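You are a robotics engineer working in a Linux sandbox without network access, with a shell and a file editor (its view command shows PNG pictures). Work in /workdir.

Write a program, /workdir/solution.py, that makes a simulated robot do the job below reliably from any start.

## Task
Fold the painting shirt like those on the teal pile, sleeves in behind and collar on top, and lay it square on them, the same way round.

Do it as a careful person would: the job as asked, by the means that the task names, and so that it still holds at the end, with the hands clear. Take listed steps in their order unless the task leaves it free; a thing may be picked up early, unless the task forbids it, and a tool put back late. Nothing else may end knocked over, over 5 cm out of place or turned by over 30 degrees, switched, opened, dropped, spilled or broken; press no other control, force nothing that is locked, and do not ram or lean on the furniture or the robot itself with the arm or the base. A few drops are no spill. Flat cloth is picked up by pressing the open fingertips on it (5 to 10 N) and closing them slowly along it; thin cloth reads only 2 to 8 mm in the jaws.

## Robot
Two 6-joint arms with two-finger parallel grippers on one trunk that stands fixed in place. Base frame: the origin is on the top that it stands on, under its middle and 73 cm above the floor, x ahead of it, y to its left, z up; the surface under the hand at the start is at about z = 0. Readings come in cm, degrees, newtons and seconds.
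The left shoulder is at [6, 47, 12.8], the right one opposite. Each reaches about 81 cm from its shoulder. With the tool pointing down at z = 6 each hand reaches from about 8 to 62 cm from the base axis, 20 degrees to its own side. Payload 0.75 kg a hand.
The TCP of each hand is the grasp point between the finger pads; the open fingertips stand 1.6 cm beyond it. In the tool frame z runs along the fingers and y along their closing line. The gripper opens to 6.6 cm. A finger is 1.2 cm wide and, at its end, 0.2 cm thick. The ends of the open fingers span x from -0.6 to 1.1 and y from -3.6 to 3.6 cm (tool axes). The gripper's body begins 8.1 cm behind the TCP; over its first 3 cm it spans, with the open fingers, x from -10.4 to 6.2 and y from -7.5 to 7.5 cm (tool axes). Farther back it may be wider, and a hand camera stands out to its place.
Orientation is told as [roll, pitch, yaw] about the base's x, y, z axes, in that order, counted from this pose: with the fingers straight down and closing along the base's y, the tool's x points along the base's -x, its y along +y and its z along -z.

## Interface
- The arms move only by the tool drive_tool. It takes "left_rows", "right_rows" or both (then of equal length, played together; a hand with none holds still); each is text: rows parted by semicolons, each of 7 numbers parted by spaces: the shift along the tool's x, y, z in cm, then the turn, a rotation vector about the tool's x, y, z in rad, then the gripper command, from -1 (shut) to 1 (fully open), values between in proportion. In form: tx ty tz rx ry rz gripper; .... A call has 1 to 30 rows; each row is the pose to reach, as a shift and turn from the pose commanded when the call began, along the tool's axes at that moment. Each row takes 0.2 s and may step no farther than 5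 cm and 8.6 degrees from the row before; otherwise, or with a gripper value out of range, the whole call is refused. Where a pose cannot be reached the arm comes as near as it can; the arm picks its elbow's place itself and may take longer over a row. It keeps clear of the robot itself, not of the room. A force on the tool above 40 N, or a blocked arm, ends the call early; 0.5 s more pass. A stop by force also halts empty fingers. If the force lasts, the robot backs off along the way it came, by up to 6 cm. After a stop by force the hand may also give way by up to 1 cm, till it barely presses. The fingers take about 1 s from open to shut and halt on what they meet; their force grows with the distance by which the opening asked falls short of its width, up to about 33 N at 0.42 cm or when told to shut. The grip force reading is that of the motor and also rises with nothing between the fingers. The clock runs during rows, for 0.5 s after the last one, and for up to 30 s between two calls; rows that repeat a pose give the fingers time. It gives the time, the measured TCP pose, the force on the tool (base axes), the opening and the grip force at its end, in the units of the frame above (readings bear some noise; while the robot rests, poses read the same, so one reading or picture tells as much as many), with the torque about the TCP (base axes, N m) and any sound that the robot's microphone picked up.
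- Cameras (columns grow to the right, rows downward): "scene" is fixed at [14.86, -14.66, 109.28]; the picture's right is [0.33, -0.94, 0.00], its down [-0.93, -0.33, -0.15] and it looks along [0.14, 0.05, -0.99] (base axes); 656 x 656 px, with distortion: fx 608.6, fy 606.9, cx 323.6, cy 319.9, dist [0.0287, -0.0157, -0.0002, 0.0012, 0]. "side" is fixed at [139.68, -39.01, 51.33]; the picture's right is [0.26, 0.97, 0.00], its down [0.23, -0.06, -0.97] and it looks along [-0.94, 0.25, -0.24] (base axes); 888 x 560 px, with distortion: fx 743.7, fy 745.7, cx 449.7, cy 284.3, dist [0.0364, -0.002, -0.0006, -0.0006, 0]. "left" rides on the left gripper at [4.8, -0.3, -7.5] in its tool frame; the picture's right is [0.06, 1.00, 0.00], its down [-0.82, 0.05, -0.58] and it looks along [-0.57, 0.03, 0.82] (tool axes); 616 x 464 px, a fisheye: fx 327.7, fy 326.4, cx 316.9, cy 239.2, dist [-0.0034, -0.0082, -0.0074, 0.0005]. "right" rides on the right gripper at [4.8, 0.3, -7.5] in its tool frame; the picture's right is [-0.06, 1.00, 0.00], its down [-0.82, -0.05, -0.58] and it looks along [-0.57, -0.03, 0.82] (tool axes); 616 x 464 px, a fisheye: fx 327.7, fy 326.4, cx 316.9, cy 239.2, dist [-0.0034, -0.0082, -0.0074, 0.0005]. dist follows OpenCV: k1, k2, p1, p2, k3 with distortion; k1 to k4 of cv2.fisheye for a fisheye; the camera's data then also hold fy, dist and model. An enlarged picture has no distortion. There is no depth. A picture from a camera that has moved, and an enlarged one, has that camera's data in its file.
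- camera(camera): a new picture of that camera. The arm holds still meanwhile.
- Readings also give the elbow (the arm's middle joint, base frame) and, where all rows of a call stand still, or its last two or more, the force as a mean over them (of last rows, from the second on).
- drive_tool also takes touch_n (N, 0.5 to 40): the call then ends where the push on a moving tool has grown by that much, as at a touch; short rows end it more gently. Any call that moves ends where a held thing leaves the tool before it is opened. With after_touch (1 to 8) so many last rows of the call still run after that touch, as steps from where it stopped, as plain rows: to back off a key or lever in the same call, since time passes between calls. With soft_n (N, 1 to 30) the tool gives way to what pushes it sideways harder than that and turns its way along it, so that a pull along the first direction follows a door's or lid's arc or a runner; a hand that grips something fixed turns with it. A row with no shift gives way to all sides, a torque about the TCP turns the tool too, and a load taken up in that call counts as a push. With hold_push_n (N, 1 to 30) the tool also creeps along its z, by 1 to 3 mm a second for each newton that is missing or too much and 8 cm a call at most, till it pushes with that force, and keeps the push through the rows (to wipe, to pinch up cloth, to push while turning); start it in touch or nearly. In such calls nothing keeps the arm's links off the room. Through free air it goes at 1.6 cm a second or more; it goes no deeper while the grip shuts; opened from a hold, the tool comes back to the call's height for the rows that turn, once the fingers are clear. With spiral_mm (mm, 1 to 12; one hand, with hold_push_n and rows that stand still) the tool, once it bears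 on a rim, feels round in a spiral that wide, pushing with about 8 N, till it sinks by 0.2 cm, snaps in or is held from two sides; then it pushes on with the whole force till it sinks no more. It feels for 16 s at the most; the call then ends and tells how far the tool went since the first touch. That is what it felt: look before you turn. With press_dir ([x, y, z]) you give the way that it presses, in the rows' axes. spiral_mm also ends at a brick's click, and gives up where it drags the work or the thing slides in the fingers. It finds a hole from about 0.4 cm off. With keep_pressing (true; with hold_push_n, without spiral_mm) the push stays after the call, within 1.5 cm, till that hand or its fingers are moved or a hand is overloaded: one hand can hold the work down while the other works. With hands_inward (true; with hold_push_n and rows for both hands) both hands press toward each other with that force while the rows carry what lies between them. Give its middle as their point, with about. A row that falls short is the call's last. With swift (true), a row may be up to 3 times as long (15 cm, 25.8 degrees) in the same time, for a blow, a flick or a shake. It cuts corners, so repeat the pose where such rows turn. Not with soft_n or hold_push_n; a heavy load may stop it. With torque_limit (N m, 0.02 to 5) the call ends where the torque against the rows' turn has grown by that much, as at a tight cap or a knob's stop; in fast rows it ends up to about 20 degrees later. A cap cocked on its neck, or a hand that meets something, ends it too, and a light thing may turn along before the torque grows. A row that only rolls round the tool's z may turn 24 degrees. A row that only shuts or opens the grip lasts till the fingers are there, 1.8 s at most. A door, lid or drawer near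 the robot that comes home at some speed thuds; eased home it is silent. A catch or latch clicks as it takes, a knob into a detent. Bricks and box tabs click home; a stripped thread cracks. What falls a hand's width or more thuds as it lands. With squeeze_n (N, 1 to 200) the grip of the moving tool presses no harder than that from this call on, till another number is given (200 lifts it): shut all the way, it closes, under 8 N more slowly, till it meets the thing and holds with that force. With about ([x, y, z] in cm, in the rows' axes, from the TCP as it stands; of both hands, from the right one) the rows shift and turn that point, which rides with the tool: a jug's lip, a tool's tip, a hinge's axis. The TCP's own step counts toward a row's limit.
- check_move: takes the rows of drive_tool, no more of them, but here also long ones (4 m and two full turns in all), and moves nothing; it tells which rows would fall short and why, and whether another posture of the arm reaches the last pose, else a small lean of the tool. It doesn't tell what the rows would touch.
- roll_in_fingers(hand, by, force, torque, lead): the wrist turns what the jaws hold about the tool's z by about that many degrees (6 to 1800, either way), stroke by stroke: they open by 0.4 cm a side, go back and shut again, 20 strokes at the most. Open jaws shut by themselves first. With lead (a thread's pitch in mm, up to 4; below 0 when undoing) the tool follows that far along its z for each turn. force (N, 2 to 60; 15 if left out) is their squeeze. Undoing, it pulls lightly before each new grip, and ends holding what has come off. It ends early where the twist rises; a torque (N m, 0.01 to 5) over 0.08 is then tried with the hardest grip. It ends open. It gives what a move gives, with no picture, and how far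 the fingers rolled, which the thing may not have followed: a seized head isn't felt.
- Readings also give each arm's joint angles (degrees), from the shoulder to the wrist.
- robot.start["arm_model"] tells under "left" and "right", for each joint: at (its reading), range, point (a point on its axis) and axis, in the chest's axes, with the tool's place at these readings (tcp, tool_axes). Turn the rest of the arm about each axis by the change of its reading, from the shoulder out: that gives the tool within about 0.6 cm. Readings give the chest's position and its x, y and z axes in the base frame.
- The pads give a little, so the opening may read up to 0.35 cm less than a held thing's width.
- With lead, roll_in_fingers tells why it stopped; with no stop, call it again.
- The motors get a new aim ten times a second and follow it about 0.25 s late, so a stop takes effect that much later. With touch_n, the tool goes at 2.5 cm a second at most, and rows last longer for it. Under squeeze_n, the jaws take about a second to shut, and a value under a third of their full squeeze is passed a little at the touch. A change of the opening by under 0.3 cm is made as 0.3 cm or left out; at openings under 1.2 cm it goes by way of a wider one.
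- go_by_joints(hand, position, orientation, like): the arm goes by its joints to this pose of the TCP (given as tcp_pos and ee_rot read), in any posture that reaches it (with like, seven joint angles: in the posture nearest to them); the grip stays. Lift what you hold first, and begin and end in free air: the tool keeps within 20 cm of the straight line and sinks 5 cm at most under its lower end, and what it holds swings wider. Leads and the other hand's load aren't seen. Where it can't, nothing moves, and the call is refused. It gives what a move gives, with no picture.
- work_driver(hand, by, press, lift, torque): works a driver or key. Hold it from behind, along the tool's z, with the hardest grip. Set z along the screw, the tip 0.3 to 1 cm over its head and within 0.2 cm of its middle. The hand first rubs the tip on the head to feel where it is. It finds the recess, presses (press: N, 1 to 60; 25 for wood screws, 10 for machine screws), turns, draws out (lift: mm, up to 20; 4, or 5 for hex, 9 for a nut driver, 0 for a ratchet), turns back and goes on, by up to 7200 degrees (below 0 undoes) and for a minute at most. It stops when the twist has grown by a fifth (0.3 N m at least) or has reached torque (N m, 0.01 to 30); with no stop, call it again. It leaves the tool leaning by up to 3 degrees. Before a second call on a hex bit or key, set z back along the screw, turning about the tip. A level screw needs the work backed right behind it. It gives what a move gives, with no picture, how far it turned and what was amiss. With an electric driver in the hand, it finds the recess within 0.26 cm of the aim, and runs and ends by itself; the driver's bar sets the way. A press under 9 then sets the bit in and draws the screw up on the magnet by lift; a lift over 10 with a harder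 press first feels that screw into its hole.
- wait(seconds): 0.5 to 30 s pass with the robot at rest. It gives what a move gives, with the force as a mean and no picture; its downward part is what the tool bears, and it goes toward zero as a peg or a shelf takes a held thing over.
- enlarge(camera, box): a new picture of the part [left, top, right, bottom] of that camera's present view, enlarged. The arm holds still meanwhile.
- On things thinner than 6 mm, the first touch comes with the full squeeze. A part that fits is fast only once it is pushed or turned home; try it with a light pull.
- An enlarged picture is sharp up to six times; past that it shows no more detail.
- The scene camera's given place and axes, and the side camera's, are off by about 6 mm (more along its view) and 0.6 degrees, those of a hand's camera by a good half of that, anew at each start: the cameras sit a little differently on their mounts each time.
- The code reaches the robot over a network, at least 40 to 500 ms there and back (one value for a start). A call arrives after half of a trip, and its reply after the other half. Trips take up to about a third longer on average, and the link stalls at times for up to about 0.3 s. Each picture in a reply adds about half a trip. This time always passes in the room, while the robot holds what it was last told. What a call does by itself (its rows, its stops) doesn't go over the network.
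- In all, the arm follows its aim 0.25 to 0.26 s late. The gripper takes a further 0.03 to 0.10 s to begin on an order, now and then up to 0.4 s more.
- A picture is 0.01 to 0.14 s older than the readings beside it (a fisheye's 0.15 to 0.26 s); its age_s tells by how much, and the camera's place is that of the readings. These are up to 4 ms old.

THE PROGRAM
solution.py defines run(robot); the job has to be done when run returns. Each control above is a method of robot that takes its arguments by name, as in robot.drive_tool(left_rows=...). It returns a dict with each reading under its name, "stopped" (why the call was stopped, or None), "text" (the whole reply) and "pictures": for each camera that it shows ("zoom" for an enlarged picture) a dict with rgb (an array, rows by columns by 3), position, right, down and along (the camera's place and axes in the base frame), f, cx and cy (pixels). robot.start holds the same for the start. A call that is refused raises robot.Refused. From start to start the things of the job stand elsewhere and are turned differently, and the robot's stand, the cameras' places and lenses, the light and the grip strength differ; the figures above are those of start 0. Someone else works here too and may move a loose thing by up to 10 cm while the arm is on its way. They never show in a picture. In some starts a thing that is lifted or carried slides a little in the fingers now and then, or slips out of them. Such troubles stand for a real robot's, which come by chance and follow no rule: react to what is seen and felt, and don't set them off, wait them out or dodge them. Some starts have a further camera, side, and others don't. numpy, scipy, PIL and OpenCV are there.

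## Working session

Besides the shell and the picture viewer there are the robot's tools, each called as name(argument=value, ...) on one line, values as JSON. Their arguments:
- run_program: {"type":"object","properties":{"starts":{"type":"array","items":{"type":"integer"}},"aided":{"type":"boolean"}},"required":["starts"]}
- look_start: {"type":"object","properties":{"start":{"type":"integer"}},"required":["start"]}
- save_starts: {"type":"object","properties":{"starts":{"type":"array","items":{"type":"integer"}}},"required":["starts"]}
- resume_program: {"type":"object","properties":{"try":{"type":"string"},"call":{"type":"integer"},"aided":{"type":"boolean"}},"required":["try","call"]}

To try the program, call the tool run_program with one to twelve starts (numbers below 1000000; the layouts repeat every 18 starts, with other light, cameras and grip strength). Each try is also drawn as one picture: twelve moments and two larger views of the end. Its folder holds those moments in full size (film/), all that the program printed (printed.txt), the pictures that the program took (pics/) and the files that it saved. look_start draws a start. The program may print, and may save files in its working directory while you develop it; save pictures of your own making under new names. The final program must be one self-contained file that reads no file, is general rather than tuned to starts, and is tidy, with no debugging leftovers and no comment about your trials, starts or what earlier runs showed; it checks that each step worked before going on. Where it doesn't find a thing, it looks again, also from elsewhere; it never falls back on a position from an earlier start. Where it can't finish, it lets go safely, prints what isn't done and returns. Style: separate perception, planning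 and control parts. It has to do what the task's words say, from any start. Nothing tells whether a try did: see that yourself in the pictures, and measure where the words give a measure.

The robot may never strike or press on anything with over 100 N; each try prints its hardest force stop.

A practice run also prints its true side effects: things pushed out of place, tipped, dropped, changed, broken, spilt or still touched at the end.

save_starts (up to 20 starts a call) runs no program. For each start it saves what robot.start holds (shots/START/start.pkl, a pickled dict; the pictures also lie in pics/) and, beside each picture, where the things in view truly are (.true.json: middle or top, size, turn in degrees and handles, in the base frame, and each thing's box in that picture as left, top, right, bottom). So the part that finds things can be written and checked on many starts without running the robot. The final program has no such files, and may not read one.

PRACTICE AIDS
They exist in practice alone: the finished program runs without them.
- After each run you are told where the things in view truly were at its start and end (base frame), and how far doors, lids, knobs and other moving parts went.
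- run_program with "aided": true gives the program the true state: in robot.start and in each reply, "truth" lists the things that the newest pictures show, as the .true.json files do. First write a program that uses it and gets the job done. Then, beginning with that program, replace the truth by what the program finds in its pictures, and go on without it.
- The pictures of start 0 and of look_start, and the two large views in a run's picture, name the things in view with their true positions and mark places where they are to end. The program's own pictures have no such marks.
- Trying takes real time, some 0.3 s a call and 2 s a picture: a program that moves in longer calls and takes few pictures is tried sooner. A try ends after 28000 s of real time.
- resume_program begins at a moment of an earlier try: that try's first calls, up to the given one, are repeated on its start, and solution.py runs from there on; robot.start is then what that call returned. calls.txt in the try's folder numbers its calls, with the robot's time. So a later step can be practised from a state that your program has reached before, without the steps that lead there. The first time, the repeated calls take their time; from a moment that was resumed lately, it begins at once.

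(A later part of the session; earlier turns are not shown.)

```bash
cd /workdir; wc -l dev/*.py; cat dev/s1_head.py dev/s2_see.py
```

```text
   87 dev/base0.py
   71 dev/dbg.py
   95 dev/dbg_old.py
   13 dev/exp.py
   28 dev/geo.py
   13 dev/lib.py
   19 dev/mont.py
    1 dev/none.py
   22 dev/ov.py
   71 dev/s1_head.py
  414 dev/s2_see.py
  237 dev/s3_control.py
  290 dev/s4_plan.py
  224 dev/s5_job.py
   13 dev/t1.py
   13 dev/t2.py
    9 dev/t_push.py
 1620 total
"""Spread a crumpled shirt, fold it like those on the pile and lay it on them.

Lengths are in cm and angles in degrees, in the base frame, unless said otherwise.
"""
from dataclasses import dataclass, replace

import cv2
import numpy as np
from scipy import ndimage, optimize
from scipy.spatial.transform import Rotation

HANDS = ("left", "right")
SIDE = {"left": 1.0, "right": -1.0}


class Setback(Exception):
    """A step did not work; the shirt has to be looked at again."""


class Missed(Setback):
    """The jaws shut on nothing."""


def unit(vector):
    vector = np.asarray(vector, float)
    return vector / max(np.linalg.norm(vector), 1e-9)


def direction(angle):
    return np.array([np.cos(np.radians(angle)), np.sin(np.radians(angle))])


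def bearing(vector):
    return np.degrees(np.arctan2(vector[1], vector[0]))


def wrapped(angle, period=360.0):
    return (angle + period / 2) % period - period / 2


def at_height(point, z):
    return np.array([point[0], point[1], z], float)


def turn_matrix(rotation_vector):
    return Rotation.from_rotvec(rotation_vector).as_matrix()




@dataclass(frozen=True)
class Place:
    """Where a flat thing lies: a point on it, and the way from its collar toward its other end."""
    origin: np.ndarray
    heading: float

    @property
    def axes(self):
        return np.array([direction(self.heading), direction(self.heading + 90.0)])

    def point(self, ahead, left=0.0):
        return self.points([ahead, left])

    def points(self, local):
        return self.origin + np.asarray(local, float) @ self.axes

    def local(self, points):
        return (np.asarray(points, float) - self.origin) @ self.axes.T

    def differs(self, other):
        return np.linalg.norm(self.origin - other.origin), abs(wrapped(self.heading - other.heading))


# ---------------------------------------------------------------------------
# Perception: pictures and top views
# ---------------------------------------------------------------------------

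CELL = 0.25
CORNER = np.array([-8.0, -50.0])
GRID = CORNER + CELL * np.stack(np.meshgrid(np.arange(296), np.arange(496), indexing="ij"), axis=-1)
FINGER_FREE_ROWS = 0.42


def lifted(points, z):
    points = np.asarray(points, float)
    return np.concatenate([points, np.full(points.shape[:-1] + (1,), z)], axis=-1)


def project(camera, points):
    """The column and row at which each point shows; far outside the picture if it doesn't."""
    offset = np.asarray(points, float) - camera["position"]
    x, y, z = (offset @ np.asarray(camera[axis], float) for axis in ("right", "down", "along"))
    k = camera.get("dist")
    if camera.get("model") == "fisheye":
        radius = np.hypot(x, y) + 1e-9
        angle = np.arctan2(radius, z)
        scale = angle * np.polyval([k[3], k[2], k[1], k[0], 1.0], angle ** 2) / radius
        u, v, shown = x * scale, y * scale, angle < 1.0
    else:
        u, v = x / np.maximum(z, 1.0), y / np.maximum(z, 1.0)
        square = u * u + v * v
        shown = (z > 1.0) & (square < 2.0)
        if k is not None:
            scale = np.polyval([k[4], k[1], k[0], 1.0], square)
            u, v = (u * scale + 2 * k[2] * u * v + k[3] * (square + 2 * u * u),
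                    v * scale + 2 * k[3] * u * v + k[2] * (square + 2 * v * v))
    pixels = np.stack([camera["f"] * u + camera["cx"], camera.get("fy", camera["f"]) * v + camera["cy"]], axis=-1)
    return np.where(shown[..., None], pixels, -1e4)


def in_picture(camera, pixels, margin=2.0):
    rows, columns = camera["rgb"].shape[:2]
    rows *= FINGER_FREE_ROWS if camera.get("model") == "fisheye" else 1.0
    return np.all((pixels > margin) & (pixels < np.array([columns, rows]) - 1.0 - margin), axis=-1)


def at_pixels(image, pixels):
    return ndimage.map_coordinates(image, [pixels[..., 1], pixels[..., 0]], order=1, mode="nearest")


def adjusted(camera, error):
    """The camera shifted by error[:3] and turned by error[3:] (degrees)."""
    turn = turn_matrix(np.radians(error[3:]))
    return {**camera, "position": np.asarray(camera["position"], float) + error[:3],
            **{axis: turn @ np.asarray(camera[axis], float) for axis in ("right", "down", "along")}}


def colours(camera):
    """How much greener, bluer and brighter than the wooden top each pixel is, as logarithms."""
    logs = np.log(cv2.GaussianBlur(np.asarray(camera["rgb"], np.float32), (0, 0), 0.8) + 2.0)
    pixels = project(camera, lifted(GRID[40:220:2, 20:420:2], 0.0))
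    columns, rows = pixels[in_picture(camera, pixels)].astype(int).T
    table = logs[rows, columns] if len(rows) > 200 else logs.reshape(-1, 3)
    wood = table[(table[:, 0] > table[:, 2] + 0.2) & (table[:, 1] > table[:, 2] + 0.05)]
    logs = logs - np.median(wood if len(wood) > 50 else table, axis=0)
    return logs[..., 1] - logs[..., 0], logs[..., 2] - logs[..., 0], logs.mean(axis=-1)


def disc(radius):
    size = 2 * int(round(radius / CELL)) + 1
    return cv2.getStructuringElement(cv2.MORPH_ELLIPSE, (size, size))


def grown(mask, by):
    """The mask with its edge moved out by so many cm, or in if by is negative."""
    operation = cv2.dilate if by > 0 else cv2.erode
    return operation(mask.astype(np.uint8), disc(abs(by))) > 0


def signed_distance(mask):
    """The distance to the mask's edge in cells, negative inside."""
    return np.where(mask, 0.5 - ndimage.distance_transform_edt(mask), ndimage.distance_transform_edt(~mask) - 0.5)


def sample(field, points):
    cells = (np.asarray(points, float) - CORNER) / CELL
    return ndimage.map_coordinates(np.asarray(field, np.float32), np.moveaxis(cells, -1, 0), order=1, mode="nearest")


def outline(mask, smoothing=0.3):
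    """The mask's edge as evenly spaced points, counterclockwise."""
    contours, _ = cv2.findContours(mask.astype(np.uint8), cv2.RETR_EXTERNAL, cv2.CHAIN_APPROX_NONE)
    points = CORNER + CELL * max(contours, key=len)[:, 0, ::-1]
    points = ndimage.gaussian_filter1d(points, smoothing / CELL, axis=0, mode="wrap")
    following = np.roll(points, -1, axis=0)
    if np.sum(points[:, 0] * following[:, 1] - points[:, 1] * following[:, 0]) < 0:
        points = points[::-1]
    points = np.vstack([points, points[:1]])
    walked = np.concatenate([[0.0], np.cumsum(np.linalg.norm(np.diff(points, axis=0), axis=1))])
    return np.column_stack([np.interp(np.arange(0.0, walked[-1], CELL), walked, points[:, k]) for k in (0, 1)])


@dataclass
class TopView:
    """The table as seen from straight above, true to scale at one height."""
    cloth: np.ndarray
    seen: np.ndarray
    petals: np.ndarray
    shade: np.ndarray

    @classmethod
    def of(cls, camera, z):
        pixels = project(camera, lifted(GRID, z))
        shown = in_picture(camera, pixels)
        green, blue, bright = (at_pixels(channel, pixels) for channel in colours(camera))
        purple = grown(grown(shown & (green < -0.2) & (blue > 0.1) & (bright > -1.6), -0.25), 0.25)
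        white = shown & (green < 0.32) & (blue > 0.3) & (bright > -0.1) & grown(purple, 3.5)
        flower = purple | white
        cloth = (shown & (green > 0.32) & (blue > 0.4)) | flower
        cloth |= grown(grown(cloth, 0.5), -0.5) & grown(flower, 1.0)
        holes, count = ndimage.label(~cloth)
        cloth |= (np.bincount(holes.ravel()) * CELL ** 2 < 12.0)[holes]
        robot = grown(grown(~cloth & (bright < -0.55) & (blue > 0.08), -0.5), 0.75)
        return cls(cloth, shown & (cloth | ~robot), purple.astype(float) - white, bright)

    def filled_in(self, other):
        gaps = ~grown(self.seen, -0.5) & other.seen
        return TopView(*(np.where(gaps, getattr(other, name), getattr(self, name))
                         for name in ("cloth", "seen", "petals", "shade")))

    def shirt(self, pile=None):
        """The largest stretch of cloth that isn't the pile, or None."""
        cloth = self.cloth if pile is None else self.cloth & (outside(pile, PILE_HALF, GRID) > 2.2)
        pieces, count = ndimage.label(grown(grown(cloth, -0.25), 0.25))
        areas = np.bincount(pieces.ravel(), minlength=2)[1:] * CELL ** 2
        return pieces == 1 + np.argmax(areas) if areas.max() > 60.0 else None

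    def cut_off(self, mask):
        """The points at which the mask runs out of sight."""
        return GRID[mask & grown(~self.seen & (np.linalg.norm(GRID, axis=-1) > 9.0), 0.5)]


def matched(camera, view, z):
    """The hand camera turned so that it shows the cloth's edge where the view has it."""
    edge = GRID[view.cloth & ~grown(view.cloth, -0.25) & grown(view.seen, -1.0)]
    points = lifted(edge, z)
    points = points[in_picture(camera, project(camera, points), 12.0)]
    if len(points) < 60:
        return camera
    green, blue, _ = colours(camera)
    distance = signed_distance(ndimage.binary_fill_holes((green > 0.32) & (blue > 0.4)))

    def misfit(error):
        return np.concatenate([at_pixels(distance, project(adjusted(camera, error), points)) / 3.0 + 0.3,
                               error[:3] / 0.25, error[3:] / 2.0])

    guesses = [np.array([0.0, 0.0, 0.0, x, y, 0.0]) for x, y in ((0, 0), (3, 3), (3, -3), (-3, 3), (-3, -3))]
    fits = [optimize.least_squares(misfit, guess + 1e-3, loss="cauchy", diff_step=0.02, max_nfev=30)
            for guess in guesses]
    return adjusted(camera, min(fits, key=lambda fit: fit.cost).x)


def find_fingertip(camera, tip, fingers):
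    """The pixel of the shut fingers' point, looked for near where the readings put it, or None."""
    expected, behind = project(camera, [tip, tip - fingers])
    scale, way = np.linalg.norm(project(camera, tip + camera["right"]) - expected), unit(expected - behind)
    green, _, bright = colours(camera)
    rows, columns = np.nonzero((bright < -0.5) & (green < 0.32))
    pixels = np.column_stack([columns, rows]).astype(float)
    along, across = (pixels - expected) @ way / scale, (pixels - expected) @ [-way[1], way[0]] / scale
    near = (np.abs(across) < 3.2) & (np.abs(along) < 4.0)
    if near.sum() < 10 or abs(along[near].max()) > 3.2:
        return None
    point = near & (along > along[near].max() - 0.5)
    if np.ptp(across[point]) > 1.5:
        return None
    return expected + scale * ((along[near].max() + 0.1) * way + across[point].mean() * np.array([-way[1], way[0]]))


def mounting_error(camera, tips, pixels):
    """How the camera truly sits, from the pixels at which it shows fingertips whose places are known."""
    def misfit(error):
        return np.concatenate([(project(adjusted(camera, error), tips) - pixels).ravel() / 2.0,
                               error[:3] / [0.5, 0.5, 0.8], error[3:] / 0.5])

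    return optimize.least_squares(misfit, np.zeros(6), loss="soft_l1", f_scale=2.0).x


# ---------------------------------------------------------------------------
# Perception: the pile and the shirt
# ---------------------------------------------------------------------------

PILE_HALF = np.array([11.45, 9.45])
PILE_TOP = 4.2
PILE_FLOWER = 6.1

# Half the outline of the open shirt: down from the collar's tips, and out from its middle line.
HALF_SHIRT = np.array([(1.3, 0.0), (1.2, 2.3), (0.75, 4.3), (0.0, 5.3), (0.7, 5.9), (3.3, 13.9), (5.0, 18.0),
                       (10.5, 24.7), (18.9, 18.9), (16.8, 15.9), (42.9, 15.5)])
WHOLE_SHIRT = np.vstack([HALF_SHIRT[::-1], HALF_SHIRT[1:] * [1, -1]])
COLLAR_TIP, CUFF, HEM = HALF_SHIRT[3], HALF_SHIRT[7], HALF_SHIRT[-1]


def outside(place, half, points):
    """How far points lie outside a rectangle with the given half sizes."""
    return np.linalg.norm(np.maximum(np.abs(place.local(points)) - half, 0.0), axis=-1)


def find_flowers(view):
    """Each flower print as (clearness, place), best first; the heading is only known up to quarter turns."""
    x, y = np.meshgrid(*[CELL * np.arange(-22, 23)] * 2, indexing="ij")
    ring = (np.hypot(x, y) > 1.5) & (np.hypot(x, y) < 4.8)
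    wave = ring * np.exp(4j * np.arctan2(y, x)) / ring.sum()
    response = cv2.filter2D(view.petals, -1, wave.real) + 1j * cv2.filter2D(view.petals, -1, wave.imag)
    clearness = np.abs(response)
    flowers = []
    for cell in np.argwhere((clearness > 0.12) & (clearness == ndimage.maximum_filter(clearness, 33))):
        peak = (np.linalg.norm(GRID - GRID[tuple(cell)], axis=-1) < 1.5) * np.maximum(
            clearness - 0.8 * clearness[tuple(cell)], 0.0)
        middle = np.tensordot(peak, GRID, 2) / peak.sum()
        flowers.append((clearness[tuple(cell)], Place(middle, np.degrees(np.angle(response[tuple(cell)])) / 4)))
    return sorted(flowers, key=lambda flower: -flower[0])


def find_stack(view, near=None):
    """The middle and heading of a folded shirt with its flower up, if given within reach of near; or None."""
    inner = np.array([(x, y) for x in np.linspace(-10, 10, 11) for y in np.linspace(-8, 8, 9)])
    best, best_score = None, 0.85
    for clearness, flower in find_flowers(view):
        for quarter in range(4):
            heading = wrapped(flower.heading + 90.0 * quarter)
            place = Place(flower.origin - PILE_FLOWER * direction(heading), heading)
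            if near is not None and (place.differs(near)[0] > 16.0 or place.differs(near)[1] > 45.0):
                continue
            seen = sample(view.seen, place.points(inner))
            score = (sample(view.cloth, place.points(inner)) @ seen) / max(seen.sum(), 30.0) + 0.3 * clearness
            if score > best_score:
                best, best_score = place, score
    return best


def whole_flower(view, place):
    return sample(view.seen, place.points([(PILE_FLOWER + x, y) for x in (-3, 3) for y in (-3, 3)])).min() > 0.5


def resampled(line, distances):
    walked = np.concatenate([[0.0], np.cumsum(np.linalg.norm(np.diff(line, axis=0), axis=1))])
    return np.column_stack([np.interp(distances, walked, line[:, k]) for k in (0, 1)])


@dataclass
class Neckline:
    """The collar on the cloth's outline; the place's heading points from it into the shirt."""
    place: Place
    misfit: float
    edge: np.ndarray
    middle: int

    def shoulder(self, side, along):
        """The point so far along the edge from the collar's middle, and the way out of the cloth there."""
        index = self.middle - int(round(side * along / CELL))
        before, point, after = (self.edge[(index + step) % len(self.edge)] for step in (-7, 0, 7))
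        return point, direction(bearing(after - before) - 90.0)


def find_neckline(mask, span=9.5):
    edge = outline(mask)
    steps = np.arange(-int(span / CELL), int(span / CELL) + 1)
    pieces = edge[(np.arange(len(edge))[:, None] + steps) % len(edge)] @ [1.0, 1j]
    best = None
    for stretch in (0.92, 1.0, 1.08):
        for depth in (1.0, 1.6):
            half = HALF_SHIRT[:7].copy()
            half[:3, 0] *= depth
            model = resampled(half * stretch, np.abs(steps) * CELL) * np.column_stack([np.ones(len(steps)), -np.sign(steps)])
            model = ndimage.gaussian_filter1d(model, 0.3 / CELL, axis=0, mode="nearest") @ [1.0, 1j]
            weight = np.where(np.abs(steps) * CELL < 7.0, 1.0, 0.4)
            weight /= weight.sum()
            centred, middle = model - model @ weight, pieces @ weight
            turn = (pieces - middle[:, None]) @ (weight * np.conj(centred))
            turn /= np.abs(turn)
            misfit = np.sqrt(np.abs(pieces - middle[:, None] - turn[:, None] * centred) ** 2 @ weight)
            k = int(np.argmin(misfit))
            if best is None or misfit[k] < best.misfit:
                origin = middle[k] - turn[k] * (model @ weight)
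                best = Neckline(Place(np.array([origin.real, origin.imag]), np.degrees(np.angle(turn[k]))),
                                misfit[k], edge, k)
    return best


def outer_tips(mask):
    """The points that stick out of the cloth as (point, way out), those to the right and far from its middle first."""
    edge, middle = outline(mask, 0.5), GRID[mask].mean(axis=0)
    reach = np.linalg.norm(edge - middle, axis=1)
    peaks = np.flatnonzero(reach == ndimage.maximum_filter1d(reach, int(5.0 / CELL), mode="wrap"))
    peaks = sorted(peaks, key=lambda k: -reach[k] - 0.35 * (edge[k] - middle) @ [0.3, -0.95])
    return [(edge[k], unit(edge[k] - middle)) for k in peaks]


def edge_along(mask, start, way, limit=40.0):
    """How far from start the cloth ends in the given direction."""
    steps = np.arange(0.0, limit, 0.1)
    inside = np.flatnonzero(sample(mask, start + np.outer(steps, way)) > 0.4)
    return steps[inside[-1]] if len(inside) else 0.0


def polygon_mask(points):
    cells = np.round(16 * (np.asarray(points) - CORNER) / CELL).astype(np.int32)[:, ::-1]
    return cv2.fillPoly(np.zeros(GRID.shape[:2], np.uint8), [np.ascontiguousarray(cells)], 1, shift=4) > 0


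def area(mask):
    return mask.sum() * CELL ** 2


@dataclass
class Spread:
    """A shirt lying lengthwise; the place's origin is between the collar's tips and its heading toward the hem."""
    place: Place
    mask: np.ndarray

    def side(self, side, ahead):
        """How far out from the middle line the cloth reaches."""
        return edge_along(self.mask, self.place.point(ahead), direction(self.place.heading + 90.0 * side), 30.0)

    def top(self, left):
        return 12.0 - edge_along(self.mask, self.place.point(12.0, left), direction(self.place.heading + 180.0), 18.0)

    def hem(self, left):
        return 25.0 + edge_along(self.mask, self.place.point(25.0, left), direction(self.place.heading), 25.0)

    def cuff(self, side):
        """The sleeve's upper outer corner, in the shirt's own axes."""
        edge = self.place.local(outline(self.mask))
        edge = edge[edge[:, 0] < 24.0]
        return edge[np.argmax(edge @ [-0.2, side])]


def fit_open(mask, neckline):
    """Where the open shirt's outline fits the mask best."""
    distance = CELL * signed_distance(mask)
    model = resampled(np.vstack([WHOLE_SHIRT, WHOLE_SHIRT[:1]]), np.arange(0.0, 172.0, 1.0))
    weight = np.where(np.abs(model[:, 1]) > 16.5, 0.3, 1.0)
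    heading = bearing(GRID[mask].mean(axis=0) - neckline.place.origin)
    fit = optimize.least_squares(lambda p: weight * sample(distance, Place(p[:2], p[2]).points(model)),
                                 [*neckline.place.origin, heading], loss="soft_l1", f_scale=0.5,
                                 x_scale=[1.0, 1.0, 3.0], method="trf", jac=lambda p: np.column_stack([
                                     weight * (sample(distance, Place(p[:2] + step[:2], p[2] + step[2]).points(model))
                                               - sample(distance, Place(p[:2], p[2]).points(model))) / step.sum()
                                     for step in np.diag([0.1, 0.1, 0.3])]))
    return Spread(Place(fit.x[:2], fit.x[2]), mask)


def open_faults(spread):
    """What keeps the shirt from lying open, as shares of what can be put up with."""
    whole = polygon_mask(spread.place.points(WHOLE_SHIRT))
    missing = grown(whole, -1.0) & ~spread.mask
    out = spread.place.local(GRID)[..., 1]
    return {"body": area(missing & (np.abs(out) < 15.9)) / 25.0,
            "sleeves": max(area(missing & (side * out > 15.9)) for side in (1, -1)) / 25.0,
            "cuffs": max(CUFF[1] - side * spread.cuff(side)[1] for side in (1, -1)) / 3.0,
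            "beyond": area(spread.mask & ~grown(whole, 1.5)) / 30.0}


def fit_strip(spread):
    """The shirt with its sides folded in, placed by its long edges and its collar."""
    rows = np.arange(6.0, 38.0, 1.0)
    middles = [(spread.side(1, row) - spread.side(-1, row)) / 2 for row in rows]
    slope, offset = np.polyfit(rows, middles, 1)
    strip = Spread(Place(spread.place.point(0.0, offset), spread.place.heading + np.degrees(np.arctan(slope))),
                   spread.mask)
    tips = np.mean([min(strip.top(side * out) for out in np.arange(3.0, 8.0, 0.25)) for side in (1, -1)])
    return Spread(Place(strip.place.point(tips), strip.place.heading), spread.mask)


def strip_faults(strip):
    sides = np.array([[strip.side(side, row) for row in np.arange(4.0, 40.0, 1.0)] for side in (1, -1)])
    width = np.median(sides.sum(axis=0))
    return {"width": abs(width - 2 * PILE_HALF[1]) / 2.2,
            "bulge": (sides.max() - width / 2) / 1.8,
            "dent": (width / 2 - sides.min()) / 3.0,
            "length": abs(np.median([strip.hem(out) for out in range(-6, 7)]) - HEM[0]) / 3.0}


@dataclass
class Packet:
    """A folded shirt; the place's origin is its middle and its heading points to the fold."""
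    place: Place
    half: np.ndarray
    sticking_out: float
    hollow: float
    flower: np.ndarray


def fit_packet(view, mask):
    flowers = [flower for _, flower in find_flowers(view) if sample(mask, [flower.origin])[0] > 0.5]
    if not flowers:
        return None
    flower, edge = flowers[0], outline(mask)
    guess = flower.heading + 90.0 * np.round((bearing(flower.origin - GRID[mask].mean(axis=0)) - flower.heading) / 90)
    fits = []
    for heading in guess + np.arange(-15.0, 15.1, 1.0):
        local = Place(flower.origin, heading).local(edge)
        low, high = np.percentile(local, [[3, 12], [88, 88]], axis=0)[:, [0, 1], [0, 1]]
        beyond = np.max(np.maximum(low - local, local - high), axis=1)
        fits.append((np.mean(np.minimum(np.abs(beyond), 1.5)), heading, low, high, beyond))
    _, heading, low, high, beyond = min(fits, key=lambda fit: fit[0])
    place = Place(Place(flower.origin, heading).points((low + high) / 2), wrapped(heading))
    return Packet(place, (high - low) / 2 + 0.1, beyond.max(), -beyond.min(), place.local(flower.origin))


def packet_faults(packet):
    return {"length": abs(packet.half[0] - PILE_HALF[0]) / 1.1, "width": abs(packet.half[1] - PILE_HALF[1]) / 1.1,
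            "sticking out": packet.sticking_out / 1.5, "hollow": packet.hollow / 3.5,
            "off the middle": abs(packet.flower[1]) / 2.0}
```

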